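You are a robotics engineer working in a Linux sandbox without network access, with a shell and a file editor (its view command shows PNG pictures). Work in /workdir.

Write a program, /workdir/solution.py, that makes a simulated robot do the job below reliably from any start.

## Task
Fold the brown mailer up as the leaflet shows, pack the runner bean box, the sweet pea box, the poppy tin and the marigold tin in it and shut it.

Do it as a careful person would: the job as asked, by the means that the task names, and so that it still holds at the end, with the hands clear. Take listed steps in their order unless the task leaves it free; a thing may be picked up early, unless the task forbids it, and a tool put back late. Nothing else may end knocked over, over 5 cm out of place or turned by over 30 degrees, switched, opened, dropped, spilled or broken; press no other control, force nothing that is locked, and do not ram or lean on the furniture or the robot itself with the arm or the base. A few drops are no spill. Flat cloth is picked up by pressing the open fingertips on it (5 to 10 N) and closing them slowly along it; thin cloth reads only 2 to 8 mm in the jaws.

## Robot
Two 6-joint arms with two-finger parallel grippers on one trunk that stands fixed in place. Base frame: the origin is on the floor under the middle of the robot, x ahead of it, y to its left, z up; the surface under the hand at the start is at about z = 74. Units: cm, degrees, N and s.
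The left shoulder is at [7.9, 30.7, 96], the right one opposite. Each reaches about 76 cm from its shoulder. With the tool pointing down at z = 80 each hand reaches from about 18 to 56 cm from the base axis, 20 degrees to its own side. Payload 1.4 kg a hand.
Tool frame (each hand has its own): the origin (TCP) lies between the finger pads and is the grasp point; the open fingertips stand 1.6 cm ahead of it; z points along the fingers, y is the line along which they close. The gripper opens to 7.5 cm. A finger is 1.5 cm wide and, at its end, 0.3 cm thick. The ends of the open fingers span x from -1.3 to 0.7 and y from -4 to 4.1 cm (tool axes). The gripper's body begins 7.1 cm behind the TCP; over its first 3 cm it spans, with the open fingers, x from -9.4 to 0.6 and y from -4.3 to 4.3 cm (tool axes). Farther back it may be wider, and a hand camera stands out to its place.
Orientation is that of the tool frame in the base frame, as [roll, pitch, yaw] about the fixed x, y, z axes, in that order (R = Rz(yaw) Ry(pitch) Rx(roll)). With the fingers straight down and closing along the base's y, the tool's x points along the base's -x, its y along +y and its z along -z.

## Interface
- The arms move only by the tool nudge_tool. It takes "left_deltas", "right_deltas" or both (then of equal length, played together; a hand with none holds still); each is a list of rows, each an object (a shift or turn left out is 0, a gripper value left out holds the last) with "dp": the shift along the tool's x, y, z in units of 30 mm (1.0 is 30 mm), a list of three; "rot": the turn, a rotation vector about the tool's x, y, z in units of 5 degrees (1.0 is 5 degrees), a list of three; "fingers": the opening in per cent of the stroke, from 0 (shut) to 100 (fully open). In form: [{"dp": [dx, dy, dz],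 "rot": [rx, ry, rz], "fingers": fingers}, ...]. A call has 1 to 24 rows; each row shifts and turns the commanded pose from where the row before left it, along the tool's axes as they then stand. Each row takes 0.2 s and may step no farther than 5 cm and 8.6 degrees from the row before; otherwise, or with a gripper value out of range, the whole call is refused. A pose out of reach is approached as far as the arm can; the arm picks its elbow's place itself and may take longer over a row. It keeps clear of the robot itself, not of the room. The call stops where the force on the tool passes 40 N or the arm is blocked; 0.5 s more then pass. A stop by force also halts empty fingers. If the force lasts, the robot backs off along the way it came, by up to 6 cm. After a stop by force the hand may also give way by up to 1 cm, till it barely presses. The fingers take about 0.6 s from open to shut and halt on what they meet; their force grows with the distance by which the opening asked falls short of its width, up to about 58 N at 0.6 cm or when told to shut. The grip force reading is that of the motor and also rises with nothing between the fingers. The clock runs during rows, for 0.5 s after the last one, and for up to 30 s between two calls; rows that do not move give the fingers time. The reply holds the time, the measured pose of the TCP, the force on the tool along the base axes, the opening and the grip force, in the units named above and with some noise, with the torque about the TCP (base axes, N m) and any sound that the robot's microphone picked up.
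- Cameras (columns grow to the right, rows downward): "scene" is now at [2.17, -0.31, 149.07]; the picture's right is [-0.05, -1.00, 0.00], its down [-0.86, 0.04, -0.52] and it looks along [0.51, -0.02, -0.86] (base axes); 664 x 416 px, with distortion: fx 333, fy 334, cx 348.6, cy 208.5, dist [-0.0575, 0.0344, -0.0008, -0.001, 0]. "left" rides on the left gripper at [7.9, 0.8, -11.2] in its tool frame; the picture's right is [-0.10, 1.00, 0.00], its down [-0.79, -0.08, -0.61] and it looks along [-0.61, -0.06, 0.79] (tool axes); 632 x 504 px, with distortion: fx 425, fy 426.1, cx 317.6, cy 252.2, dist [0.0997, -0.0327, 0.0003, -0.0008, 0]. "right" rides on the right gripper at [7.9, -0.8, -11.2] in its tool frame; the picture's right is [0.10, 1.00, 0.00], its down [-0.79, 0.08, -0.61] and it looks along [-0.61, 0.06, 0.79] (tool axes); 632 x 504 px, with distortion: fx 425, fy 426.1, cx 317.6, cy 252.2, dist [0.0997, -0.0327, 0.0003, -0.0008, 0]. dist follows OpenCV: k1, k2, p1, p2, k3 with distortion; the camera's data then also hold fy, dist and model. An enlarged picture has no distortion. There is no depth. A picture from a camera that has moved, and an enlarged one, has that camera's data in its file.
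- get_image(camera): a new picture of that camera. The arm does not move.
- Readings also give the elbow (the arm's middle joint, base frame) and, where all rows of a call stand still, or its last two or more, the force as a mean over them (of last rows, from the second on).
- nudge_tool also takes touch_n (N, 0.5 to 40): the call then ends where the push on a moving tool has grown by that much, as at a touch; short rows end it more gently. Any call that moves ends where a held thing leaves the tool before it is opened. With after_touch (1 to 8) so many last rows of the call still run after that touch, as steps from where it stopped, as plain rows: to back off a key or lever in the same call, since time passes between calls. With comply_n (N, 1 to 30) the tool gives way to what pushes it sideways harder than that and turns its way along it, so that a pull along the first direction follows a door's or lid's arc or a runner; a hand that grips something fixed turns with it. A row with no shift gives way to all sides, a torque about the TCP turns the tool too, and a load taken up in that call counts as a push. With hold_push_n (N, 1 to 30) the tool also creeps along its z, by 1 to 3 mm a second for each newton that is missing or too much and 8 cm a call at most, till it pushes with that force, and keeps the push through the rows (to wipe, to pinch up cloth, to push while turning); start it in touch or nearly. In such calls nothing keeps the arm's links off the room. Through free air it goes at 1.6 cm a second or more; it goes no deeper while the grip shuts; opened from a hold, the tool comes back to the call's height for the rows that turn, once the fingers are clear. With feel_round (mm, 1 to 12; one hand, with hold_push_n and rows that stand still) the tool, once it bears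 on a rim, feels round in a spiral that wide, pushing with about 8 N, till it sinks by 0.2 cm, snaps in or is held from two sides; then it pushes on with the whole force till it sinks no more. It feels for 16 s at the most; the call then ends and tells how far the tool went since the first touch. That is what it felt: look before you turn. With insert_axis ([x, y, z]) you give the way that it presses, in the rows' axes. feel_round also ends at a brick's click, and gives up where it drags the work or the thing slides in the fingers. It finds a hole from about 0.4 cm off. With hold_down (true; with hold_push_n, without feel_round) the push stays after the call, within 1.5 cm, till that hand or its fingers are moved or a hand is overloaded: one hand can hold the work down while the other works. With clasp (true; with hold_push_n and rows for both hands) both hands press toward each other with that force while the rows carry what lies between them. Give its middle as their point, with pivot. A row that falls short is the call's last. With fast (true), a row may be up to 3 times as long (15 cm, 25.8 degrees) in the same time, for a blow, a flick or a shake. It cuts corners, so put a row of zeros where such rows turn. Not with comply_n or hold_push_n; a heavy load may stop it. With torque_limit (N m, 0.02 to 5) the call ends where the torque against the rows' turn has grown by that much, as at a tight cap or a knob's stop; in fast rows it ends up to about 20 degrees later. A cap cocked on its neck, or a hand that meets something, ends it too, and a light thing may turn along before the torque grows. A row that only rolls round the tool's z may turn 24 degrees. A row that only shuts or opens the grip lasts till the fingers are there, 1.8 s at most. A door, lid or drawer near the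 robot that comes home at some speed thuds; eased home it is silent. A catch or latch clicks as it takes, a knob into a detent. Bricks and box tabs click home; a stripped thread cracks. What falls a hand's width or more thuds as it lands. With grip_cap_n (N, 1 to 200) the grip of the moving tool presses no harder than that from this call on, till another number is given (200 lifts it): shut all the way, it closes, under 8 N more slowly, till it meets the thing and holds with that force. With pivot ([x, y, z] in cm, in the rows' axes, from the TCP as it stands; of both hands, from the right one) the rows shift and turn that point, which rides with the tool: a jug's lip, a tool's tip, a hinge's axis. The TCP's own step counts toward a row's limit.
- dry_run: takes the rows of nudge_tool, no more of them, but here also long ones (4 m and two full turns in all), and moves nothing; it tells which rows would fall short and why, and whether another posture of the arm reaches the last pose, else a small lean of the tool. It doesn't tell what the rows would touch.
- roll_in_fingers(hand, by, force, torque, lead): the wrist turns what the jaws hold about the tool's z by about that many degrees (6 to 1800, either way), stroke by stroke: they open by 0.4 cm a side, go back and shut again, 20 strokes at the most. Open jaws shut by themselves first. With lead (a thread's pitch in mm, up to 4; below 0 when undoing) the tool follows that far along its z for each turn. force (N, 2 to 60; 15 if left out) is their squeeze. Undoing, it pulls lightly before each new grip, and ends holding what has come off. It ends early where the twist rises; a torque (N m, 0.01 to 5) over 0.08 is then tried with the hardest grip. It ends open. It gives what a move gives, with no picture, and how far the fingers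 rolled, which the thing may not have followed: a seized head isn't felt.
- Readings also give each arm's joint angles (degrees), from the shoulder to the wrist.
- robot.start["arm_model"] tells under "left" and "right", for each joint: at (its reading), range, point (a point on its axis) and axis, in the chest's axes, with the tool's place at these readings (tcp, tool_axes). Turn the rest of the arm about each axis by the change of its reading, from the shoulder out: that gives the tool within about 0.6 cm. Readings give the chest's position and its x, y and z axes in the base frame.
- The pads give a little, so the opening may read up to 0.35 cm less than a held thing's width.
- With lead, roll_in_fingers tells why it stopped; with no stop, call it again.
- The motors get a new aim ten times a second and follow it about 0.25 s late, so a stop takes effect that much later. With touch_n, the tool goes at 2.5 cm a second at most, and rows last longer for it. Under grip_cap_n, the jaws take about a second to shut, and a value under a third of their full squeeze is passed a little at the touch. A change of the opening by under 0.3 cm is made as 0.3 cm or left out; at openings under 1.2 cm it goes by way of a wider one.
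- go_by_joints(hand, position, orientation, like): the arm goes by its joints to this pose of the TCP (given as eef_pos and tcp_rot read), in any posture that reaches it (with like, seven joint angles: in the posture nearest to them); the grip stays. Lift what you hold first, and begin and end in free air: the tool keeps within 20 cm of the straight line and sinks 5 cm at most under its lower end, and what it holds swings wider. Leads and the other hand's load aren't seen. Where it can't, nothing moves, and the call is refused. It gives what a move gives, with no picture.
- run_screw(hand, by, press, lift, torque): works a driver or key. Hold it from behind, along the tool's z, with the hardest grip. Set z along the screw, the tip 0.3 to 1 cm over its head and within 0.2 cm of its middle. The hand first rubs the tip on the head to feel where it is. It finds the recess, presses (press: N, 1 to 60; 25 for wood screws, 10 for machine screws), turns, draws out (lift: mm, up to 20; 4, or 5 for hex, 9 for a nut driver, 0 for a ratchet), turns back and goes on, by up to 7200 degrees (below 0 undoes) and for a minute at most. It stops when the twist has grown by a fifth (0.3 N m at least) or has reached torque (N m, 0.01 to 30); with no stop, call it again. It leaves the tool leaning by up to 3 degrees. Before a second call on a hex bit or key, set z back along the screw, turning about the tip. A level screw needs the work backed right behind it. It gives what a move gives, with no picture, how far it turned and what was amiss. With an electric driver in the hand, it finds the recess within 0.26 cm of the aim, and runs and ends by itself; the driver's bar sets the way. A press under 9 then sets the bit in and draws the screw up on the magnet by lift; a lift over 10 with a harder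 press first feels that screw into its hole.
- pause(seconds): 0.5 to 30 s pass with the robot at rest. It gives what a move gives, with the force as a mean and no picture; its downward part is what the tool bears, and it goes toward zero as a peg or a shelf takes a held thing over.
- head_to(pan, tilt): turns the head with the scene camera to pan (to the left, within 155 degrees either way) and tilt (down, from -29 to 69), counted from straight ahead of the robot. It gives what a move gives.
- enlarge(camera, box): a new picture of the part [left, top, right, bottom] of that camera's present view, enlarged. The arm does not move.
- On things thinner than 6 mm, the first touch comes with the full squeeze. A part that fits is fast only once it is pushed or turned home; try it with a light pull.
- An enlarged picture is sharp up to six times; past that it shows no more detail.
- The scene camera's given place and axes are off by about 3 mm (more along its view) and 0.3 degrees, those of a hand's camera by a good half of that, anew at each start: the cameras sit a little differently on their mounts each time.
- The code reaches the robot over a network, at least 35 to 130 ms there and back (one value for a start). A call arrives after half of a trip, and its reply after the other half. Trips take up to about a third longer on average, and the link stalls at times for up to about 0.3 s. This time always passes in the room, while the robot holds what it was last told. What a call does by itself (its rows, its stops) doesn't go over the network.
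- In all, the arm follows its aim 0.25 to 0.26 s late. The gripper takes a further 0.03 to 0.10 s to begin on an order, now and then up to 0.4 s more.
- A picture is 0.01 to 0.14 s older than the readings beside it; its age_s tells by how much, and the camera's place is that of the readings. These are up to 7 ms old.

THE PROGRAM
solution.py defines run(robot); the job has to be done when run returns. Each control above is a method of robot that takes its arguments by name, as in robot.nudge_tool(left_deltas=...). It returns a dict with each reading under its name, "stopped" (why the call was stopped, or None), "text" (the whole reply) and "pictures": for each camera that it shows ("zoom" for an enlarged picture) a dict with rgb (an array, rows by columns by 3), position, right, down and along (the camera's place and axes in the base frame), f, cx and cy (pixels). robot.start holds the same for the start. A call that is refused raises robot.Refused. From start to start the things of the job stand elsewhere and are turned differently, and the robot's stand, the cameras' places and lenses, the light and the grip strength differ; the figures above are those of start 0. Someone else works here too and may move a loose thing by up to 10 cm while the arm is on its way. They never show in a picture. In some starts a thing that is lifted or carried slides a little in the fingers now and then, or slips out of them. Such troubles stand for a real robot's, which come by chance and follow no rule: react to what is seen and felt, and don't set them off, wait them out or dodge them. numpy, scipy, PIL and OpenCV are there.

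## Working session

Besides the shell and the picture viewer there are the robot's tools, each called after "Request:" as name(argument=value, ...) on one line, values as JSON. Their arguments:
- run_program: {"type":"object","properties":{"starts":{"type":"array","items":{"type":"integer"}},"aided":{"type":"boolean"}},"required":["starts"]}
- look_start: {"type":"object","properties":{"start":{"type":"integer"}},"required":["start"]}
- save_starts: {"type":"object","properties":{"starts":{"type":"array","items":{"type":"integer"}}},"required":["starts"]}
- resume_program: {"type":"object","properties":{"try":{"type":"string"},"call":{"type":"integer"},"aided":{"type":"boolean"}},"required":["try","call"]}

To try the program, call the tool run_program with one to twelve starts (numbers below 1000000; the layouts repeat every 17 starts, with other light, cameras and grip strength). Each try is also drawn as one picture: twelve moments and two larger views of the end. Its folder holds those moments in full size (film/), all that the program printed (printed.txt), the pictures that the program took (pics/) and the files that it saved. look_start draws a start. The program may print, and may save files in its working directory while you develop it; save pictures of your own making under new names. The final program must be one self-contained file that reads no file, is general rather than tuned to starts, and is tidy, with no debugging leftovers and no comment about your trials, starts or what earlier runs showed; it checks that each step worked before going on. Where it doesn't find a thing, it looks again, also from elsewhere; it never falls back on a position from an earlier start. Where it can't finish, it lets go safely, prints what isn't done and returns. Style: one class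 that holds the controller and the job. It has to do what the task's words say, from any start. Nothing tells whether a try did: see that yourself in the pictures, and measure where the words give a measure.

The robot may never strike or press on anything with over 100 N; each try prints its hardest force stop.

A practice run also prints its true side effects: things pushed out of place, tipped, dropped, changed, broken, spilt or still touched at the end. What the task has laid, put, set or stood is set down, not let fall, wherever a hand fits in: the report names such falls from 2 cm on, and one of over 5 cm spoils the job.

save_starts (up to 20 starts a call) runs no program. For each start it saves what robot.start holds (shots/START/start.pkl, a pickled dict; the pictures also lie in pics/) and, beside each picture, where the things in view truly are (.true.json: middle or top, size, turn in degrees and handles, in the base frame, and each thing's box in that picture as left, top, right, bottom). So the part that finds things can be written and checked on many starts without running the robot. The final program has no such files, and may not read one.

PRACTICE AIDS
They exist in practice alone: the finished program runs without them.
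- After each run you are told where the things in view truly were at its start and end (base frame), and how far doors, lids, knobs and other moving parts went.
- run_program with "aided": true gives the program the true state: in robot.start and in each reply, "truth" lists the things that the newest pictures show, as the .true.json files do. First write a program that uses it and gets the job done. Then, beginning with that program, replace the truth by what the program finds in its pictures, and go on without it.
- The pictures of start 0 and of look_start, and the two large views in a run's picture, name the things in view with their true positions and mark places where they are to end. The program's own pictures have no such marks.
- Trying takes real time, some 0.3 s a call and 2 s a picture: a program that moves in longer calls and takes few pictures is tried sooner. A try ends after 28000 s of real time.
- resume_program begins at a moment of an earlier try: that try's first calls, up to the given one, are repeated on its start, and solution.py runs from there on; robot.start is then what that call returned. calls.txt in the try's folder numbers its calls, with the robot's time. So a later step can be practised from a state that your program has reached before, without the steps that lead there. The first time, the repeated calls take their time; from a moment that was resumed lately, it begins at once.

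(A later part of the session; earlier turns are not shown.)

```bash
cd /workdir && cat src/f_fold.py
```

```text
    # ----- Folding -----

    def tool(self, toward_u, toward_v, camera_side=(0, -1)):
        """Tool axes with the fingers down, but tilted by these angles toward +u and +v."""
        slope = np.tan(np.radians([toward_u, toward_v]))
        return self.axes @ frame(np.r_[slope, -1], vec(*camera_side, 0))

    def on(self, panel, u, v, angles, axes=None, opening=None, press=0.0, shove=0.0, off=0.4):
        """A waypoint on a panel's outer face, at the place that is (u, v) in the flat blank.

        The panel is pressed the way that it folds, and shoved toward its crease.
        """
        rotation, shift = folded({**self.angles, **angles})[panel]
        push = rotation @ np.r_[-shove * vec(*PANELS[panel].way), press]
        return Waypoint(self.at(*(rotation @ vec(u, v, -off) + shift)), axes, opening, self.axes @ push)

    @staticmethod
    def by_pad(point, outward):
        """The same waypoint for the pad of one open finger: the one on the outward side."""
        across = point.axes[:, 1] * np.sign(point.axes[:, 1] @ outward)
        return point._replace(tip=point.tip - across * point.opening / 2)

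    def pinning(self, u, v, axes, force):
        """Waypoints that come down on flat card and pin it to the table."""
        return [(self.at(u, v, 1.6), axes, 0), (self.at(u, v, 0.5), axes, 0, -force * Z)]

    def lift_edge(self, hand, edge, first, then):
        """Swing flat card up by the friction of a pad on its edge; anew and harder if it slips off."""
        for shove in (12, 13, 13, 14):
            self.go({hand: [edge(5, 1.2), edge(0, 1, -3)]})
            self.go({hand: [edge(0, 0, -4, shove), edge(0, 0, -2, shove), edge(0, 0, -2, shove)]}, step=1)
            self.go({hand: [edge(a, 0, min(a / 4, 2.5), shove) for a in first]}, step=1)
            self.st("lift %d lag %.1f" % (shove, self.lag(hand) @ unit(edge(first[-1], shove=1).push)), hand)
            if self.lag(hand) @ unit(edge(first[-1], shove=1).push) < 2.2:
                return self.go({hand: [edge(a, 0, 2.5, shove) for a in then]}, step=1.2)
            self.go({hand: [edge(first[-1], 2)]})
        raise Unfinished("the card slipped off the finger")

    def raise_walls(self):
        """With the lid to one side: crease the front and back walls so that they stay up."""
        rear, fore = HANDS if self.axes[1, 1] > 0 else HANDS[::-1]
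        near = -np.sign(self.axes[0, 0])
        u, outward = 3 * near * (1 if self.origin[0] > 35.5 else -1), -self.axes[:, 1]

        def lean(angle):
            return self.tool(0, angle, (near, 0))

        def swung(angle, radius):
            return self.at(u, 5.65 - radius * cos(angle), radius * sin(angle))

        def edge(angle, beyond=0.0, lift=0.0, shove=0.0):
            push = self.axes @ turn(X, -angle) @ vec(0, shove, lift)
            return self.by_pad(Waypoint(swung(angle, 17.1 + beyond), lean(5), 7.5, push), outward)

        # The floor swings up about the back crease.
        self.go({rear: self.way_to(rear, self.at(u, 7.5, 8), lean(-50), 0) + self.pinning(u, 7.5, lean(-50), 18),
                 fore: self.way_to(fore, *edge(25, 3)[:3])})
        self.lift_edge(fore, edge, (3, 8, 16, 26), (36, 46, 58, 70, 82, 93))
        self.go({fore: [edge(80, shove=8), edge(66, shove=6), edge(52), edge(42, 1.7), edge(28, 8)]}, step=2.5)
        self.st("rocked")
        # It comes down again with the front wall on a finger, which then folds that wall over.
        self.go({fore: [(self.at(u, -15, 10), lean(8), 0), (self.at(u, -15, 3), lean(54)),
                        (self.at(u, -13, 1), None), (self.at(u, -9.3, 0.7), None)],
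                 rear: [(self.at(u, 7.5, 0.5), None), (self.at(u, 7, 3), lean(-34)),
                        (self.at(u, 2.5, 5), None)]})
        self.go({rear: [(swung(a, 5.4), None) for a in (42, 22, 7)]
                 + [(self.at(u, 0, 0.5), None, 0, -18 * Z)]}, step=1)
        self.go({fore: [self.on("front", u, -10.15, {"front": a}, lean(54 + a / 12), press=6.5)
                        for a in (15, 30, 50, 70, 90, 110, 125, 138)]}, step=1.5)
        self.go({fore: [self.on("front", u, -10.15, {"front": 139}, press=9, shove=5)]})
        self.st("front over", fore)
        # The folded front wall pins the mailer while the other hand goes round behind the lid.
        self.go({rear: [(self.at(u, 0.3, 0.5), None), (self.at(u, 4, 6), None),
                        (self.at(u, 14, 17), None), (self.at(u, 27, 17), None),
                        (self.at(u, 27, 8), lean(-50)), (self.at(u, 25, 2.5), lean(-56)),
                        (self.at(u, 15, 2.2), None)]})
        self.go({rear: [(self.at(u, 11, 2.6), None)]
                 + [self.on("back", u, 11.4, {"back": a}, press=min(a / 20, 5.5))
                    for a in (50, 75, 100, 120, 132, 142)]}, step=2)
        self.st("back over", rear)
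        press = 10
        for _ in range(8):
            self.go({fore: [self.on("front", u, -10.15, {"front": 145}, press=press, shove=5)],
                     rear: [self.on("back", u, 11.4, {"back": 146}, press=8)]}, step=1)
            self.reply = self.robot.pause(seconds=4.5)
            press = np.clip(press + 4 * (self.tip(fore)[0][2] - TABLE - 2.2), 4, 15)
        self.log("press", press)
        self.st("pressed", rear, fore)
        self.go({rear: [self.on("back", u, 11.4, {"back": a}, off=0.5) for a in (135, 110, 85, 55)]
                 + [(self.at(u, 17, 5), lean(-50))]}, step=1.5)
        self.st("back free", rear)
        self.go({fore: [self.on("front", u, -10.15, {"front": a}, lean(54 + a / 12), off=0.5)
                        for a in (135, 110, 80, 55)] + [(self.at(u, -14, 6), lean(40))]}, step=2)
        self.st("walls")

    def carry_plans(self, origin, yaw):
        """Ways to take the mailer by its front wall toward a pose; the farthest going first."""
        spin = wrap(yaw - turn_of(self.axes)[2])
        wall, _ = folded(self.angles)["front"]
        card, plans = KDTree(self.card_points()), []
        for hand, u, side, lean in product(HANDS, (-6, -3, 3, 6), (1, -1), (-25, 0, 25)):
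            if (self.chain[hand]["point"][0] - self.origin) @ self.axes[:, 1] > -5:
                continue
            axes = self.axes @ wall @ turn(Z, lean) @ frame(Y, side * X)
            tip = self.on("front", u, -8.6, {}, off=0).tip
            way, angles = [], self.reach(hand, tip - 3 * axes[:, 2], axes)
            for part in np.linspace(0, 1, 9):
                swing, place = turn(Z, part * spin), self.origin + part * (origin - self.origin)
                pose = place + swing @ (tip - self.origin), swing @ axes
                if angles is None or (angles := self.reach(hand, *pose, angles)) is None:
                    break
                centres, radii = (balls[-9:] for balls in self.arm_balls(hand, angles, 0))
                if np.min(card.query(self.origin + (centres - place) @ swing)[0] - radii) < 1.2:
                    break
                way.append(Waypoint(*pose))
            across = (way[0].tip[1] * SIDE[hand] if way else 0)
            plans.append((len(way) - 0.02 * (abs(u) + abs(lean) / 5 + across), hand, way))
        return sorted(plans, key=lambda plan: -plan[0])

    def carry(self, origin, yaw):
        _, hand, way = self.carry_plans(origin, yaw)[0]
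        first, last = way[0], way[-1]
        self.log("carry", hand, len(way))
        self.go({hand: self.way_to(hand, first.tip - 7 * first.axes[:, 2], first.axes, 4) + [first]})
        self.go({hand: [(None, None, 0)]}, grip_cap_n=20)
        self.go({hand: [(point.tip + 0.4 * Z, point.axes) for point in way] + [last]}, step=2, swing=5)
        self.go({hand: [(None, None, 3), (None, None, 3), (last.tip - 7 * last.axes[:, 2], None)]},
                grip_cap_n=200)
        self.park(hand)

    def facing_place(self):
        """Where the mailer is to stand while its front wall faces the robot."""
        x = min(max(41, self.top[:, 0].min() + 8), self.leaflet[:, 0].min() - 18)
        return vec(x, self.middle, TABLE)

    def pin_floor(self, hand, u, force=16):
        """Reach into the mailer and pin its floor."""
        axes = self.tool(-30 * SIDE[hand], 27)
        self.go({hand: self.way_to(hand, self.at(u, -0.7, 1.6) - 10 * axes[:, 2], axes, 0)
                 + self.pinning(u, -0.7, axes, force)})

    def unpin(self, hand):
        tip, axes = self.aim[hand][:2]
        self.go({hand: [(tip, axes), (tip - 12 * axes[:, 2], axes)]})

    def fold_ears(self, hand):
        """Bend both ears of one side well past square, so that they stay turned in."""
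        side = SIDE[hand]
        # The ear's angle, and how far the hand leans out and toward the robot there.
        leans = {"back": ([0, 60, 90, 145], [50, 45, 40, 25], [0, 15, 28, 38]),
                 "front": ([0, 60, 90, 145], [15, 30, 35, 38], [32, 20, 10, 0])}
        for ear, v, most in (("back", 7.8, 157), ("front", -7.8, 144)):
            name, (stages, out, back) = f"{hand} {ear} ear", leans[ear]

            def behind(angle, press=0.0, u=13.8):
                axes = self.tool(-side * np.interp(angle, stages, out), np.interp(angle, stages, back))
                return self.on(name, side * u, v, {name: angle}, axes, 0, press)

            first = behind(-22, u=19) if ear == "back" else behind(-25)
            self.go({hand: self.way_to(hand, first.tip + 8 * Z, first.axes, 0) + [first, behind(-25)]})
            self.go({hand: [behind(a, min(a / 10, 2.3)) for a in (0, 25, 50, 75, 100, 120, 140, most)]}, step=1.5)
            self.robot.pause(seconds=12)
            self.st(name, hand)
            self.go({hand: [behind(a) for a in (135, 115, 95, 65)]}, step=1)
            self.go({hand: [(self.at(side * 16, np.sign(v) * 3, 7), None)]})
            self.st("free")

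    def square_walls(self, hand):
        """Nudge the back and front walls upright, from where folding the ears has left them."""
        side = SIDE[hand]

        def back(angle, press=0.0, u=8.3):
            return self.on("back", side * u, 9.4, {"back": angle}, self.tool(-62 * side, -6), 0, press, off=0.9)

        def front(angle, press=0.0):
            return self.on("front", side * 4, -9.6, {"front": angle}, self.tool(-25 * side, 25, (side, -1)), 0, press)

        self.go({hand: self.way_to(hand, self.at(side * 19, 3, 7), back(0).axes, 0) + [back(50, u=16), back(50)]})
        self.go({hand: [back(70), back(92, 3.5)]}, step=1)
        self.st("back square", hand)
        self.go({hand: [back(90), back(70)]}, step=0.5)
        self.go({hand: [back(65, u=16), (self.at(side * 17, -4, 9), front(0).axes), (front(45).tip + 7 * Z, None),
                        front(45)]})
        self.go({hand: [front(70), front(91, 2)]}, step=1)
        self.st("front square", hand)
        self.go({hand: [front(70)]}, step=0.6)
        self.go({hand: [(front(55).tip + 8 * Z, None)]})
        self.st("square")

    def on_inner(self, hand, outer, bend, u, *more, **named):
        """A waypoint on a side's inner wall, with the outer wall up and the two bent so far."""
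        angles = {f"{hand} outer": outer, f"{hand} top": bend / 2, f"{hand} inner": bend / 2}
        return self.on(f"{hand} inner", SIDE[hand] * u, 0, angles, *more, **named)

    def curl_side(self, hand):
        """Bend the end of a side's flat strip up, by the friction of a pad on its edge."""
        side = SIDE[hand]
        axes = self.tool(-7 * side, 3)

        def edge(bend, beyond=0.0, lift=0.0, shove=0.0):
            return self.by_pad(self.on_inner(hand, 0, bend, 22.05 + beyond, axes, 5, lift, shove, off=0.14),
                               side * self.axes[:, 0])

        self.go({hand: self.way_to(hand, *edge(60, 5)[:3])})
        self.lift_edge(hand, edge, (6, 15, 28, 40), (55, 68))
        self.go({hand: [edge(55, shove=2), edge(40), edge(28, 0.7), edge(25, 3)]}, step=1.5)
        self.st("let go", hand)

    def roll_side(self, hand):
        side = SIDE[hand]
        inward = -side * self.axes[:, 0]

        def behind(outer, bend, lean, opening, press=0.0, u=19.8, off=0.2):
            return self.by_pad(self.on_inner(hand, outer, bend, u, self.tool(-side * lean, 22),
                                             opening, press, off=off), inward)

        low = self.tool(-side * 48, 10)
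        self.go({hand: [(self.at(side * 25, 0, 6), None), (self.at(side * 25, 0, 6), low, 0),
                        (self.at(side * 23, 0, 0.9), low), (self.at(side * 20.3, 0, 0.9), low)]})
        self.go({hand: [behind(0, 35, 48, 0, 1), behind(15, 35, 45, 1.5, 2), behind(40, 35, 38, 5, 2),
                        behind(65, 35, 33, 7.5, 2), behind(90, 35, 30, 7.5, 2)]}, step=0.8)
        self.st("up", hand)
        self.go({hand: [behind(90, 60, 30, 7.5, 4), behind(90, 90, 22, 7.5, 3.5, 20.3),
                        behind(90, 115, 14, 7, 3.5, 20.6)]}, step=1)
        self.st("over", hand)
        upright = self.tool(0, 22)
        for gap, w, down in ((4.6, 2.8, 2), (3.2, 1.6, 4), (2.3, 1.1, 4)):
            self.go({hand: [(self.at(side * (10.2 - gap / 2), 0, w), upright, gap, 2 * inward - down * Z)]}, step=0.6)
            self.st("gap %.1f" % gap, hand)
        pinch = Waypoint(self.at(side * 9.6, 0, 1.2), upright, 0, 2 * inward)
        self.go({hand: [pinch, pinch]}, step=0.3)
        self.st("pinched %.2f" % self.gap(hand), hand)
        self.clicks = 0
        self.go({hand: [pinch, pinch]}, grip_cap_n=10)
        for down in (9, 14, 19, 24):
            self.go({hand: [pinch._replace(push=pinch.push - down * Z)]})
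            self.st("down %d clicks %d" % (down, self.clicks), hand)
            if self.clicks >= 2:
                break
        self.go({hand: [pinch, pinch._replace(opening=3), pinch._replace(opening=3)]}, grip_cap_n=200)
        self.go({hand: [(self.at(side * 9.5, -3, 10), None)]})
        self.st("rolled")
```

```bash
cd /workdir && cat src/g_pack.py src/h_lid.py src/z_dev.py dev/x1.py dev/b.sh dev/lg.sh
```

```text
    # ----- Packing -----

    def spot_for(self, name):
        """How a pack is to lie in the mailer: on its own side, on top of what is there already."""
        kind = PACKS[name]
        below = [pack for other, pack in self.packed.items() if PACKS[other].side == kind.side]
        foot = self.at(3.3 * kind.side, 0.3, CARD + sum(pack.size[2] for pack in below))
        return Pack(foot, self.axes @ turn(Z, 90), vec(*kind.size))

    def put_in(self, name):
        """Carry a pack from the table over the mailer's rim, and set it down inside."""
        grasp, heading = self.plan_grasp(name, self.packs[name], True)
        hand, spot = grasp.hand, self.spot_for(name)
        if self.take(name, grasp, heading):
            point = Waypoint(spot.foot + spot.axes @ grasp.tip, spot.axes @ grasp.axes)
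            beside = self.at(18 * SIDE[hand], -1, 3.5)
            over = np.r_[point.tip[:2], TABLE + 8]
            del self.packs[name]
            self.move({hand: [(self.aim[hand].tip + 3.2 * Z, None)]}, step=1.5, carrying=True)
            self.set_down(grasp, self.way_to(hand, beside, point.axes) + [
                (np.r_[beside[:2], over[2]], None), (over, None), (point.tip + 1.5 * Z, None), point])
            self.move({hand: [(over, None)]}, step=1.5)
        self.move({hand: [(None, None, 7.5)] * 2}, grip_cap_n=200)
        self.draw_back(hand, 6)
        return spot

    def pack(self):
        for name in PACKS:
            for _ in range(4):
                self.clear_table()
                spot = self.put_in(name)
                self.park()
                self.peek("packed")
                seen = self.fit_pack(self.scene([spot.foot], 12), name, spot.foot[2])
                self.log("in", name, self.miss, seen and (self.axes.T @ (seen.foot - spot.foot)).round(1),
                         self.axes.T @ (self.truth[name]["centre"] - spot.foot), self.truth[name]["yaw"], self.truth[name]["tilt"])
                if seen and np.linalg.norm(seen.foot - spot.foot) < 2:
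                    self.packed[name] = seen
                    break
            else:
                raise Unfinished(f"the {name} could not be packed")

    # ----- Shutting -----

    def astride(self, hand, panel, u, v, angles, lean, opening, back=0.0):
        """A waypoint with a finger on each face of the flap or a wing, from its outer corner."""
        rotation, _ = folded({**self.angles, **angles})[panel]
        axes = self.axes @ rotation @ turn(Z, -SIDE[hand] * lean) @ frame(-Y, SIDE[hand] * X)
        point = self.on(panel, SIDE[hand] * u, v, angles, axes, opening, off=0)
        return point._replace(tip=point.tip - back * axes[:, 2])

    def crease_flap(self):
        """One hand holds a side wall while the other bends the tuck flap in."""
        def flap(lid, angle, opening=0, back=0.0):
            return self.astride("right", "flap", 2.5, 24.3, {"lid": lid, "flap": angle}, 38, opening, back)

        lid, angle = self.angles["lid"], self.angles["flap"]
        axes = self.tool(0, 25)
        wall = self.at(-9.75, -1, 3)
        self.go({"left": self.way_to("left", wall - 8 * axes[:, 2], axes, 3.5) + [(wall, axes)],
                 "right": self.way_to("right", *flap(lid, angle, 5, 8)[:3]) + [flap(lid, angle, 5)]})
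        self.go({"left": [(None, None, 0)], "right": [(None, None, 0)]})
        self.st("gripped", *HANDS)
        self.go({"right": [flap(-a / 8, a) for a in range(16, 97, 16)]}, swing=6)
        self.st("twisted", *HANDS)
        self.robot.pause(seconds=8)
        self.go({"right": [flap(-4, 75), flap(0, 55), flap(0, 52, 3), flap(0, 52, 3, 8)],
                 "left": [(None, None, 0)] * 2 + [(None, None, 3.5), (wall - 8 * axes[:, 2], axes)]}, swing=6)
        self.st("flap free")

    def crease_wings(self):
        """Both hands bend the wings in together, so that the mailer stays where it is."""
        def wing(hand, angle, opening=0, back=0.0):
            return self.astride(hand, f"{hand} wing", 11.7, 17.5, {f"{hand} wing": angle}, 70, opening, back)

        self.go({hand: self.way_to(hand, *wing(hand, 0, 5, 7)[:3]) + [wing(hand, 0, 5), wing(hand, 0)]
                 for hand in HANDS})
        self.st("wings gripped", *HANDS)
        for hand in HANDS:
            self.go({hand: [wing(hand, angle) for angle in range(15, 121, 15)]}, swing=7.6)
            self.st("twisted", *HANDS)
            self.robot.pause(seconds=10)
            self.go({hand: [wing(hand, angle) for angle in (105, 90, 75, 62)]}, swing=7.6)
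        self.go({hand: [wing(hand, 62, 3), wing(hand, 62, 3, 5)] for hand in HANDS})
        self.st("wings free")

        def pinch(*stages):
            ways = {hand: [] for hand in HANDS}
            for hand, (u, opening, push) in product(HANDS, stages):
                point = self.astride(hand, "lid", u, 17, {}, 68, opening)
                ahead = self.axes @ folded(self.angles)["lid"][0][:, 2]
                ways[hand].append(point._replace(tip=point.tip + max(opening / 2 - 0.6, 0.2) * ahead,
                                                 push=-push * SIDE[hand] * self.axes[:, 0]))
            return ways

        self.go(pinch((17, 4.1, 0), (12, 4.1, 0)))
        self.go(pinch((10.2, 4.1, 2), (9, 4, 3)), step=0.8)
        self.st("wings square", *HANDS)
        self.go(pinch((7.5, 3.6, 4), (5.8, 2.8, 2)), step=0.8)
        self.st("wings over", *HANDS)
        self.go(pinch((5.6, 1.1, 0), (5.6, 1.1, 0)), step=0.8)
        self.st("wings pinched", *HANDS)
        self.robot.pause(seconds=12)
        self.go(pinch((5.6, 3.2, 0), (9, 3.2, 0), (15, 3.2, 0)), step=1.5)
        self.st("wings done")

    def tuck(self):
        """One hand stands behind the back wall; the other swings the lid down by its flap."""
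        ahead = self.axes[:, 1]

        def flap(lid, angle, press=0.0, opening=5.5, off=0.25):
            axes = self.tool(18, 30, (-1, 0))
            return self.by_pad(self.on("flap", 0, 25.9, {"lid": lid, "flap": angle}, axes, opening, press, off=off), -ahead)

        def top(lid, press, opening=7):
            axes = self.tool(18, 8, (-1, 0))
            return self.by_pad(self.on("lid", 0, 19.5, {"lid": lid}, axes, opening, press, off=0.3), ahead)

        def stop(push=0.0, u=0.5, v=6.7):
            return Waypoint(self.at(u, v, 2.5), self.tool(-58, -7), 0, -push * ahead)

        lid, angle = self.angles["lid"], self.angles["flap"]
        self.go({"right": self.way_to("right", stop(u=15, v=6).tip + 6 * Z, stop().axes, 0) + [stop(u=10, v=7.7), stop(v=7.7), stop()],
                 "left": self.way_to("left", *flap(lid, angle, off=4)[:3]) + [flap(lid, angle, off=1)]})
        self.st("ready", *HANDS)
        for lid, angle, press, push in ((10, 62, 2, 0), (30, 72, 2.5, 0), (46, 80, 3.5, 1), (53, 98, 6, 3),
                                        (57, 114, 7, 5), (68, 112, 7, 5)):
            self.go({"left": [flap(lid, angle, press)], "right": [stop(push)]}, step=1.2)
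            self.st("lid %d %d" % (lid, angle), *HANDS)
        self.go({"left": [flap(68, 110, 7, 3.3)]}, step=1)
        self.st("closed", *HANDS)
        self.go({"left": [top(71, 2, 4.5), top(73, 2)], "right": [stop()]}, step=1)
        self.st("taken", *HANDS)
        for force in (3, 8, 14, 20):
            self.go({"left": [top(90, force)]}, step=1)
            self.st("press %d" % force, "left")
        self.go({"left": [top(90, 0), top(50, 0)], "right": [stop(v=7.7), stop(u=10, v=7.7)]}, step=1.5)
        self.st("free")
    # ----- development only -----
    calls = 0
    clicks = 0
    astray = False
    shots = 0
    truth = None
    def log(self, *a):
        with open('log.txt', 'a') as f: print('[%.0f/%d]' % (self.reply['time'], getattr(self.robot, 'n', 0)), *a, file=f)
    def peek(self, tag):
        """record a zoom with the truth, then take the truth as the pose"""
        import pickle
        self.scene(); prior = (self.origin, self.axes, dict(self.angles)); self.sync(); n = self.robot.n
        p = self.scene([self.at(0, 3, 5)], 22)
        for q in ((-14, 0, 3), (14, 0, 3), (0, 8, 12)): self.scene([self.at(*q)], 6)
        self.sync(); stale = [k for k, t in self.truth.items() if 'now' in t and t['when'] < n]
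        m = self.truth['brown mailer']
        self.shots += 1
        pickle.dump(dict(pic=p, prior=prior, origin=self.origin, axes=self.axes, angles=self.angles, stale=stale, tilt=m['tilt'], tag=tag), open('look%02d_%s.pkl' % (self.shots, tag), 'wb'))
        self.log('PEEK', tag, '%.1f %.1f/%.0f' % (*self.origin[:2], m['yaw']), ' '.join('%s:%.0f' % (''.join(w[0] for w in k.split()) if ' ' in k else k, a) for k, a in self.angles.items() if abs(a) > 1.5), 'stale', len(stale), 'tilt %s' % m['tilt'] if m['tilt'] else '')
    def trace(self, deltas):
        self.note(self.reply)
        extra=[l[:110] for l in self.reply['text'].split('\n') if not l.startswith(('time','left_','right_','chest','head','left joints','right joints')) and 'as much as was asked' not in l and 'stops so far' not in l]
        if extra: self.log('!!', extra); open('stops.txt','a').write('call %d\n%s\n%s\n' % (self.robot.n, self.reply['text'], {h: (a.tip, a.axes[:,2], a.push) for h, a in self.aim.items()}))
    def note(self, r):
        if self.truth is None: self.truth = {}
        for t in r.get('truth', []): self.truth[t['name'].replace('brown mailer ', '')] = dict(t, when=self.robot.n)
    def true_angles(self):
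        return {''.join(w[0] for w in k.split()): round(t['now']) for k, t in self.truth.items() if 'now' in t and abs(t['now']) > 1.5 and t['when'] >= self.robot.n - 1}
    def show(self, tag, *hands):
        m = self.truth.get('brown mailer', {})
        self.log(tag, *['%s uvw %s lag %s' % (h[0], (self.axes.T @ (self.tip(h)[0] - self.origin)).round(1), (self.axes.T @ self.lag(h)).round(1)) for h in hands], str(self.true_angles()).replace("'", ''), self.where())
    angles = {}
    def st(self, tag, *hands):
        self.log(tag,str(self.true_angles()).replace("'",'').replace(': ',':').replace(', ',' '),*['%s(%.1f %.1f %.1f) F(%.0f %.0f %.0f)'%(h[0],*(self.axes.T@(self.tip(h)[0]-self.origin)),*(self.axes.T@self.reply[h+'_ft_force'])) for h in hands],self.where())
    def sync(self):
        m=self.truth['brown mailer']; self.origin=vec(*m['centre'][:2],TABLE); self.axes=turn(Z,m['yaw']); self.angles=self.truth_angles()
    def truth_angles(self):
        N={'front wall':'front','back wall':'back','tuck flap':'flap'}
        return {N.get(k,k).replace('lid wing','wing').replace('wall top','top').replace(' wall',''):t['now'] for k,t in self.truth.items() if 'now' in t}
    def where(self):
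        m = self.truth['brown mailer']; d = self.axes.T @ (m['centre'] - self.origin)
        return 'box %.1f %.1f %.1f/%.0f%s' % (*d, wrap(m['yaw'] - turn_of(self.axes)[2]), ' tilt %s' % m['tilt'] if m['tilt'] else '')
    def snap(self, name, where=(0, 3, 3), r=16):
        if isinstance(where, str):
            p = self.hand_view(where)
        else:
            p = self.scene([self.at(*where)], r)
        self.shots += 1; cv2.imwrite('s%02d_%s.png' % (self.shots, name), p['rgb'][:, :, ::-1]); return p
    def save(self, name):
        import pickle, os
        d = {k: v for k, v in self.__dict__.items() if k != 'robot'}; d['aim'] = {h: tuple(a) for h, a in self.aim.items()}; d['packs'] = {k: tuple(p) for k, p in self.packs.items()}; d['packed'] = {k: tuple(p) for k, p in self.packed.items()}
        pickle.dump((d, self.robot.n), open(name + '.ck', 'wb')); self.log('CHECKPOINT', name, os.path.basename(os.getcwd()), 'call', self.robot.n)
    @classmethod
    def load(cls, robot, path):
        import pickle
        d, n = pickle.load(open('/workdir/runs/' + path + '.ck', 'rb')); j = cls.__new__(cls); j.__dict__.update(d); j.robot = Spy(robot, j); j.robot.n = n; j.shots = 0; j.aim = {h: Waypoint(*a) for h, a in j.aim.items()}; j.packs = {k: Pack(*p) for k, p in d.get('packs', {}).items()}; j.packed = {k: Pack(*p) for k, p in d.get('packed', {}).items()}; return j
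    @classmethod
    def fresh(cls, robot):
        j = cls(robot); j.robot = Spy(robot, j); j.note(robot.start); return j

class Spy:
    def __init__(s, r, j): s.r = r; s.n = 0; s.j = j; s.start = r.start; s.Refused = r.Refused
    def __getattr__(s, k):
        def f(**kw):
            out = getattr(s.r, k)(**kw); s.n += 1; s.j.note(out); return out
        return f
np.set_printoptions(precision=2, suppress=True, linewidth=220)
def boot(robot):
    j=MailerJob.fresh(robot); j.robot.head_to(pan=0,tilt=62); j.move({h:[(None,None,0)] for h in HANDS}); j.park(); j.survey(); j.find_blank()
    for h in HANDS: j.calibrate(h)
    j.scene(); j.save('cal'); return j
def sync(j):
    m=j.truth['brown mailer']; j.origin=vec(*m['centre'][:2],TABLE); j.axes=turn(Z,m['yaw'])
def lean(toward,deg,x): return frame(-Z*cos(deg)+toward*sin(deg),x)
def pad(p,R,out,opening):
    y=R[:,1]*np.sign(R[:,1]@out); return (p-y*opening/2,R,opening)
def margins(j,hand,way):
    return [round(j.inverse(hand,w[0]-w[1]@TIP,w[1])[1]) for w in way]
def mk(j):
    def go(w,**k):
        if not j.move(w,**k): raise Unfinished('stopped')
    return go
def uvw(j,h): return j.axes.T@(j.tip(h)[0]-j.origin)
def st(j,tag,*hands):
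    j.log(tag,str(j.true_angles()).replace("'",''),*['%s(%.1f %.1f %.1f) F(%.0f %.0f %.0f)'%(h[0],*uvw(j,h),*(j.axes.T@j.reply[h+'_ft_force'])) for h in hands],j.where())
def arc(H,D,a,r,R=None,o=None,Fn=0,Fr=0,off=0,up=Z):
    d=D*cos(a)+up*sin(a); n=-D*sin(a)+up*cos(a)
    return (H+r*d-off*n,R,o,Fn*n-Fr*d)
def packs(j):
    j.log(*['%s %s/%.0f%s'%(k[:3],np.round(t['centre'],1),t['yaw'],' tilt %d'%t['tilt'] if t['tilt'] else '') for k,t in j.truth.items() if k in PACKS],j.where())
def guarded(f):
    def run(robot):
        import traceback
        try: f(robot)
        except Exception as e:
            open('log.txt','a').write(traceback.format_exc()); print('FAILED',repr(e))
    return run
def to_B(j):
    for _ in range(4):
        if np.linalg.norm(j.origin-j.facing_place())<2.5 and abs(wrap(turn_of(j.axes)[2]+90))<7: break
        j.carry(j.facing_place(),-90); j.park(); j.peek('carried')
def look(j,tag): j.park(); j.peek(tag)
def stages(j):
    def ears():
        for h,o in zip(HANDS[::-1],HANDS):
            j.pin_floor(o,2*SIDE[o]); j.fold_ears(h); j.unpin(o); look(j,'ears')
    def side1():
        j.pin_floor('left',1,18); j.square_walls('right'); j.curl_side('right'); j.roll_side('right'); j.unpin('left'); look(j,'side1')
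    def side2():
        j.pin_floor('right',-1,18); j.curl_side('left'); j.roll_side('left'); j.unpin('right'); look(j,'side2')
    return dict(clear=lambda:(j.clear_table(),packs(j)), A=lambda:(j.place_blank(),j.log('placed',j.origin,turn_of(j.axes)[2],j.where())),
        walls=lambda:(j.raise_walls(),look(j,'walls')), B=lambda:to_B(j), ears=ears, side1=side1, side2=side2, pack=j.pack,
        flap=lambda:(j.crease_flap(),look(j,'flap')), wings=lambda:(j.crease_wings(),look(j,'wings')), shut=lambda:(j.tuck(),look(j,'shut')))
def chain(j,after=None,until=None):
    S=stages(j); names=list(S)
    for n in names[names.index(after)+1 if after else 0:names.index(until)+1 if until else None]:
        S[n](); j.save(n)
#!/bin/bash
cd /workdir; cat src/[a-y]_*.py src/z_dev.py "$@" > solution.py; python3 -m py_compile solution.py
#!/bin/bash
# lg.sh RUN pattern-from  n   : log from the line matching the pattern
cd /workdir; for d in runs/$1*; do echo "== $d"; grep -v "^  \|^Traceback\| route " $d/log.txt | sed -n "/$2/,\$p" | head -${3:-40} | sed 's/np.float64//g; s/array//g; s/CHECKPOINT/CK/' | cut -c1-${4:-170}; grep -A1 "^  File" $d/log.txt | grep -o "line [0-9]*, in .*" | tail -4 | tr '\n' ';'; echo; done
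```

```bash
cd /workdir && cat src/c_vision.py src/e_slide.py
```

```text
    # ----- Seeing the flat blank -----

    def scene(self, points=None, margin=3.0):
        """A picture from the head, enlarged round the given points."""
        shift, rotation = self.scene_fix

        def mended(picture):
            position, view = camera_pose(picture)
            return posed(picture, position + shift, rotation @ view)

        if points is None:
            self.overview = self.robot.get_image(camera="scene")["pictures"]["scene"]
            return mended(self.overview)
        corners = np.reshape(points, (-1, 1, 3)) + margin * np.vstack([np.eye(3), -np.eye(3)])
        pixels = project(mended(self.overview), corners.reshape(-1, 3))
        size = vec(*self.overview["rgb"].shape[1::-1])
        box = np.r_[np.clip(pixels.min(0), 0, size - 40), np.clip(pixels.max(0), 40, size)]
        reply = self.robot.enlarge(camera="scene", box=[int(b) for b in box])
        return mended(reply["pictures"]["zoom"])

    def hand_view(self, hand):
        picture = self.robot.get_image(camera=hand)["pictures"][hand]
        return posed(picture, *self.true_camera(hand, *self.true_pose(hand, self.joints(hand))))

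    @staticmethod
    def colours(picture):
        """Masks of the card and of the table, and every pixel's hue without the colour cast."""
        logs = np.log(cv2.GaussianBlur(picture["rgb"].astype(np.float32), (0, 0), 0.8) + 4)
        hue = logs[..., :2] - logs[..., 1:]
        some, centre = hue[::4, ::4].reshape(-1, 2), TABLE_HUE
        for radius in (0.12, 0.09, 0.06, 0.05):
            near = np.linalg.norm(some - centre, axis=1) < radius
            if near.sum() > 100:
                centre = some[near].mean(0)
        hue = hue - 0.8 * (centre - TABLE_HUE)
        table = np.linalg.norm(hue - TABLE_HUE, axis=2) < 0.11
        card = np.all((hue > (0.06, 0.14)) & (hue < (0.33, 0.5)), axis=2)
        return card, table, hue

    def match_blank(self, picture, origin, axes, reach, turns, scale):
        """The blank's pose, near the given one, that best fits the picture's colours."""
        card, table, _ = self.colours(picture)
        half, span = int(30 * scale), int((30 + reach) * scale)
        middle = vec(0, 7, 0)
        grid = np.arange(-span, span + 1) / scale
        plane = np.dstack([*np.meshgrid(grid, grid), np.full((len(grid),) * 2, CARD)])
        seen = sample(card * 1.0 - table, project(picture, origin + (plane + middle) @ axes.T))
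        found = []
        for angle in turns:
            shape = np.zeros((2 * half + 1,) * 2, np.uint8)
            corners = (OUTLINE - middle[:2]) @ turn(Z, angle)[:2, :2].T * scale + half
            cv2.fillPoly(shape, [np.round(corners * 8).astype(np.int32)], 1, shift=3)
            pattern = 2.0 * shape - cv2.dilate(shape, np.ones((int(4 * scale) + 1,) * 2, np.uint8))
            fit = cv2.matchTemplate(seen, pattern.astype(np.float32), cv2.TM_CCORR)
            _, score, _, place = cv2.minMaxLoc(fit)
            found.append((score, angle, (vec(*place) - (span - half)) / scale))
        _, angle, shift = max(found, key=lambda f: f[0])
        turned = axes @ turn(Z, angle)
        return origin + axes @ (middle + np.r_[shift, 0]) - turned @ middle, turned

    @staticmethod
    def find_edges(picture, layers, points, normals, reach):
        """Look across each expected edge for the step from card to table."""
        red, card, table = layers
        pixels = project(picture, points)
        tangent = project(picture, points + 0.05 * np.cross(Z, normals)) - pixels
        across = tangent[:, ::-1] * (1, -1) / (np.linalg.norm(tangent, axis=1)[:, None] + 1e-9)
        outward = project(picture, points + 0.05 * normals) - pixels
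        across *= np.sign(np.sum(across * outward, axis=1))[:, None]
        steps = np.arange(-reach - 6, reach + 6.01, 0.5)
        lines = (pixels[:, None] + steps[:, None] * across[:, None]).transpose(2, 0, 1)[::-1]
        level = map_coordinates(red, lines, order=1, mode="nearest")
        on_card, on_table = (map_coordinates(mask, lines, order=0) for mask in (card, table))
        drop = np.pad(level[:, :-2] - level[:, 2:], ((0, 0), (1, 1)))
        k = np.arange(12, len(steps) - 12)
        score = drop[:, k] * (on_card[:, k - 5] & on_card[:, k - 9]
                              & (on_table[:, k + 5] | on_table[:, k + 8] | on_table[:, k + 12]))
        best, each = k[score.argmax(1)], np.arange(len(points))
        a, b, c = (drop[each, best + n] for n in (-1, 0, 1))
        offset = steps[best] + np.clip(0.25 * (a - c) / np.minimum(a - 2 * b + c, -1e-6), -0.5, 0.5)
        good = (score.max(1) > 6) & in_view(picture, pixels, 6)
        return good, pixels + offset[:, None] * across, across

    def fit_view(self, picture, origin, axes):
        """The camera's pose if the blank lies at the given one, and that pose's weight matrix."""
        card, table, _ = self.colours(picture)
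        layers = cv2.GaussianBlur(picture["rgb"][..., 0].astype(np.float32), (0, 0), 0.7), card, table
        rough, rough_axes = self.match_blank(picture, origin, axes, 4, range(-8, 9, 2), 3)
        position, view = camera_pose(picture)
        position = origin + axes @ rough_axes.T @ (position - rough)
        view = axes @ rough_axes.T @ view
        points, normals = map(np.vstack, zip(*[along_edges(p) for p in [OUTLINE] + SLOTS]))
        points, normals = origin + CARD * Z + points @ axes[:, :2].T, normals @ axes[:, :2].T

        def camera(x):
            return posed(picture, position + x[:3], turn(x[3:]) @ view)

        x = np.zeros(6)
        for reach in (25, 14, 7, 3, 2):
            good, edges, across = self.find_edges(camera(x), layers, points, normals, reach)
            if good.sum() < 60:
                return None
            fit = least_squares(
                lambda x: np.r_[np.sum((project(camera(x), points[good]) - edges[good])
                                       * across[good], axis=1), 0.1 * x],
                x, loss="cauchy", f_scale=max(reach / 5, 0.5))
            x = fit.x
        if np.mean(np.abs(fit.fun[:-6]) < 1) < 0.85:
            return None
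        return camera_pose(camera(x)), fit.jac.T @ fit.jac

    def find_blank(self):
        """Locate the flat blank from the head; its known size also trues that camera."""
        for _ in range(3):
            origin, axes = self.match_blank(self.scene(), vec(36, 0, TABLE), np.eye(3), 32,
                                            range(0, 360, 6), 1)
            picture = self.scene(origin + OUTLINE @ axes[:, :2].T, 2)
            origin, axes = self.match_blank(picture, origin, axes, 3, range(-6, 7), 3)
            fitted = self.fit_view(picture, origin, axes)
            if fitted is None:
                continue
            (position, view), _ = fitted
            given, given_view = camera_pose(picture)
            twist = turn(Z, turn_of(given_view @ view.T)[2])
            self.axes = twist @ axes
            self.origin = np.r_[(given + twist @ (origin - position))[:2], TABLE]
            if not self.scene_fix[0].any():
                self.scene_fix = (position - given)[2] * Z, twist @ view @ given_view.T
            return
        raise Unfinished("the flat mailer was not found")

    # ----- Calibrating the arms on the blank -----

    def is_free(self, hand, tip, axes, guess=None, floor=TABLE + 4):
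        """Joint angles if the pose is in easy reach and clear of the table and the robot's stand."""
        tcp = tip - axes @ TIP
        camera, heel = tcp + axes @ (9, 0, -11), tcp + axes @ (-9, 0, -7)
        if min(camera[2], heel[2]) < floor + 2 or min(camera[0], heel[0]) < 23:
            return None
        angles, margin = self.inverse(hand, tcp, axes, guess)
        return angles if margin > 7 else None

    def calibration_poses(self, hand, count):
        """Varied poses from which the hand's camera sees much of the blank's outline."""
        rng = np.random.default_rng(0)
        outline = self.origin + along_edges(OUTLINE, 1.0)[0] @ self.axes[:, :2].T
        poses = []
        for _ in range(3000):
            tip = vec(rng.uniform(30, 46), -SIDE[hand] * rng.uniform(-4, 26), rng.uniform(81, 87))
            axes = turn(np.r_[rng.uniform(-38, 38, 2), 0]) @ turn(Z, rng.uniform(-90, 90)) @ DOWN
            camera = posed(self.lens[hand], *self.true_camera(hand, tip - axes @ TIP, axes))
            pixels = project(camera, outline)
            pixels = pixels[in_view(camera, pixels, 10) & (pixels[:, 1] < 300)]
            if len(pixels) > 55 and np.sqrt(np.linalg.eigvalsh(np.cov(pixels.T))[0]) > 55:
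                angles = self.is_free(hand, tip, axes)
                if angles is not None and np.all(np.abs(angles[3:] - (15, 90, 0)) < (60, 55, 85)):
                    poses.append((angles, tip, axes))
            if len(poses) == 60:
                break
        chosen = poses[:1]
        while len(chosen) < min(count, len(poses)):
            chosen.append(max(poses, key=lambda p: min(np.linalg.norm(p[0] - c[0]) for c in chosen)))
        return [pose[1:] for pose in sorted(chosen, key=lambda p: p[0][5])]

    def fit_errors(self, hand, views):
        """Fit the arm's errors to views (joint angles, camera pose, weight). Gives the worst miss."""
        terms = []
        for angles, (position, view), weight in views:
            lever = np.eye(6)
            lever[:3, 3:] = np.radians(np.cross(np.eye(3), 16 * view[:, 2]).T)
            spread = lever @ np.linalg.inv(weight) @ lever.T + np.diag([0.05] * 3 + [0.1] * 3) ** 2
            terms.append((angles, self.gravity_torques(hand, angles), position, view, lever,
                          np.linalg.inv(np.linalg.cholesky(spread))))

        def misses(errors):
            out = [(errors - ERROR_MEAN) / ERROR_SPREAD]
            for angles, torques, position, view, lever, whiten in terms:
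                pose = self.true_pose(hand, angles, errors, torques)
                at, axes = self.true_camera(hand, *pose, errors)
                spin = np.degrees(cv2.Rodrigues(axes @ view.T)[0].ravel())
                out.append(whiten @ lever @ np.r_[at - position, spin])
            return np.concatenate(out)

        fit = least_squares(misses, self.errors[hand], x_scale=10 * ERROR_SPREAD, max_nfev=8)
        self.errors[hand] = fit.x
        self.aim[hand] = Waypoint(*self.tip(hand, self.command[hand]))
        return np.linalg.norm(fit.fun[len(ERROR_MEAN):].reshape(-1, 6), axis=1)

    def calibrate(self, hand, count=8):
        views = []
        for tip, axes in self.calibration_poses(hand, count):
            self.move({hand: [(tip, axes, 0), (tip, axes)]})
            fitted = self.fit_view(self.hand_view(hand), self.origin, self.axes)
            if fitted:
                views.append((self.joints(hand), *fitted))
        self.park(hand)
        misses = self.fit_errors(hand, views)
        self.log("calibrated", hand, len(views), misses.max().round(1))


    # ----- Sliding the flat blank into place -----

    def room_for(self, origin, axes):
        """How far the flat blank, lying so, is from the leaflet, the packs and the table's edge."""
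        outline = origin + along_edges(OUTLINE, 1.0)[0] @ axes[:, :2].T
        return min(-depth_in(self.leaflet, outline).max(), self.off_packs(outline),
                   depth_in(self.top, origin + axes @ HUB) - 7)

    def sideways_place(self):
        """Where the hub is to be while the lid points to one side."""
        x = min(max(39, self.top[:, 0].min() + 14.5), self.leaflet[:, 0].min() - 24.5)
        return vec(x, self.middle, TABLE)

    def out_of_place(self, origin, axes):
        return (np.linalg.norm(origin + axes @ HUB - self.sideways_place())
                + abs(wrap(turn_of(axes)[2], 180)) / 5)

    def in_notches(self, notches, origin, axes, out=0.0):
        """Each hand's waypoint on the table, in its notch or so far out of it."""
        across = axes @ unit(notches[0][0] - notches[1][0])
        points = {}
        for hand, (place, way) in zip(HANDS, notches):
            foot = origin + axes @ (place + out * way)
            if across[1] < 0.3 or depth_in(self.top, foot) < 1.5:
                return None
            for lean in (0, 15, -15, 28, -28, 40):
                tool = turn(across, -lean) @ frame(-Z, np.cross(Z, across))
                corner = tool @ (0.75 * np.sign(lean), 0, 0)
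                if self.reach(hand, foot - corner, tool) is not None:
                    points[hand] = Waypoint(foot - corner, tool, 0, 3 * SIDE[hand] * across - 4 * Z)
                    break
            else:
                return None
        return points

    def plan_slide(self, shunned):
        """The pair of notches, and the poses on the way, that bring the blank nearest its place."""
        hub, yaw = self.origin + self.axes @ HUB, turn_of(self.axes)[2]
        room = min(self.room_for(self.origin, self.axes) - 0.2, 1.5)
        pairs = [(k, (a, b)) for k, (a, b) in enumerate(permutations(NOTCHES, 2))
                 if min(a[1] @ unit(a[0] - b[0]), b[1] @ unit(b[0] - a[0])) > 0.68
                 and np.linalg.norm(a[0] - b[0]) > 20 and self.in_notches((a, b), self.origin, self.axes, 2.2)]
        plans = []
        for spin, ahead in product((wrap(-yaw), wrap(180 - yaw), 0), (0, -5, 5)):
            poses = []
            for part in np.linspace(0, 1, 9):
                axes = turn(Z, yaw + part * spin)
                origin = hub + part * (self.sideways_place() + ahead * X - hub) - axes @ HUB
                if abs(spin) > 125 or self.room_for(origin, axes) < room:
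                    break
                poses.append((origin, axes))
            for k, notches in pairs:
                way, lean = [], 0
                for pose in poses:
                    if not (points := self.in_notches(notches, *pose)):
                        break
                    way.append(points)
                    lean = max(lean, *(1 + point.axes[2, 2] for point in points.values()))
                    plans.append((self.out_of_place(*pose) + 8 * lean + 5 * shunned.count(k), k, notches, way[:]))
        return min((plan for plan in plans if len(plan[3]) > 1), key=lambda plan: plan[0], default=None)

    def place_blank(self):
        """Slide the blank between two fingertips until it lies in front with the lid to one side."""
        shunned = []
        for _ in range(9):
            before = self.out_of_place(self.origin, self.axes)
            if before < 3.5 and self.room_for(self.origin, self.axes) > 0.7:
                return
            if not (plan := self.plan_slide(shunned)):
                break
            cost, k, notches, way = plan
            self.log("slide %.1f -> %.1f" % (before, cost), [n[0][:2] for n in notches], len(way),
                     [round(np.degrees(np.arccos(-p.axes[2, 2].clip(-1, 1)))) for w in (way[0], way[-1]) for p in w.values()])
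            start = self.in_notches(notches, self.origin, self.axes, 2.2)
            if self.move({hand: self.way_to(hand, point.tip + 7 * Z, point.axes, 0)
                          + [(point.tip + Z, None), point._replace(push=-4 * Z)] for hand, point in start.items()}):
                self.move({hand: [points[hand] for points in way] for hand in HANDS}, step=1.3, swing=5)
            self.move({hand: [(self.aim[hand].tip + 1.5 * Z, None)] for hand in HANDS}, step=0.5)
            self.park()
            self.find_blank()
            if self.out_of_place(self.origin, self.axes) > before - 2:
                shunned.append(k)
        raise Unfinished("the flat mailer could not be slid into place")
```

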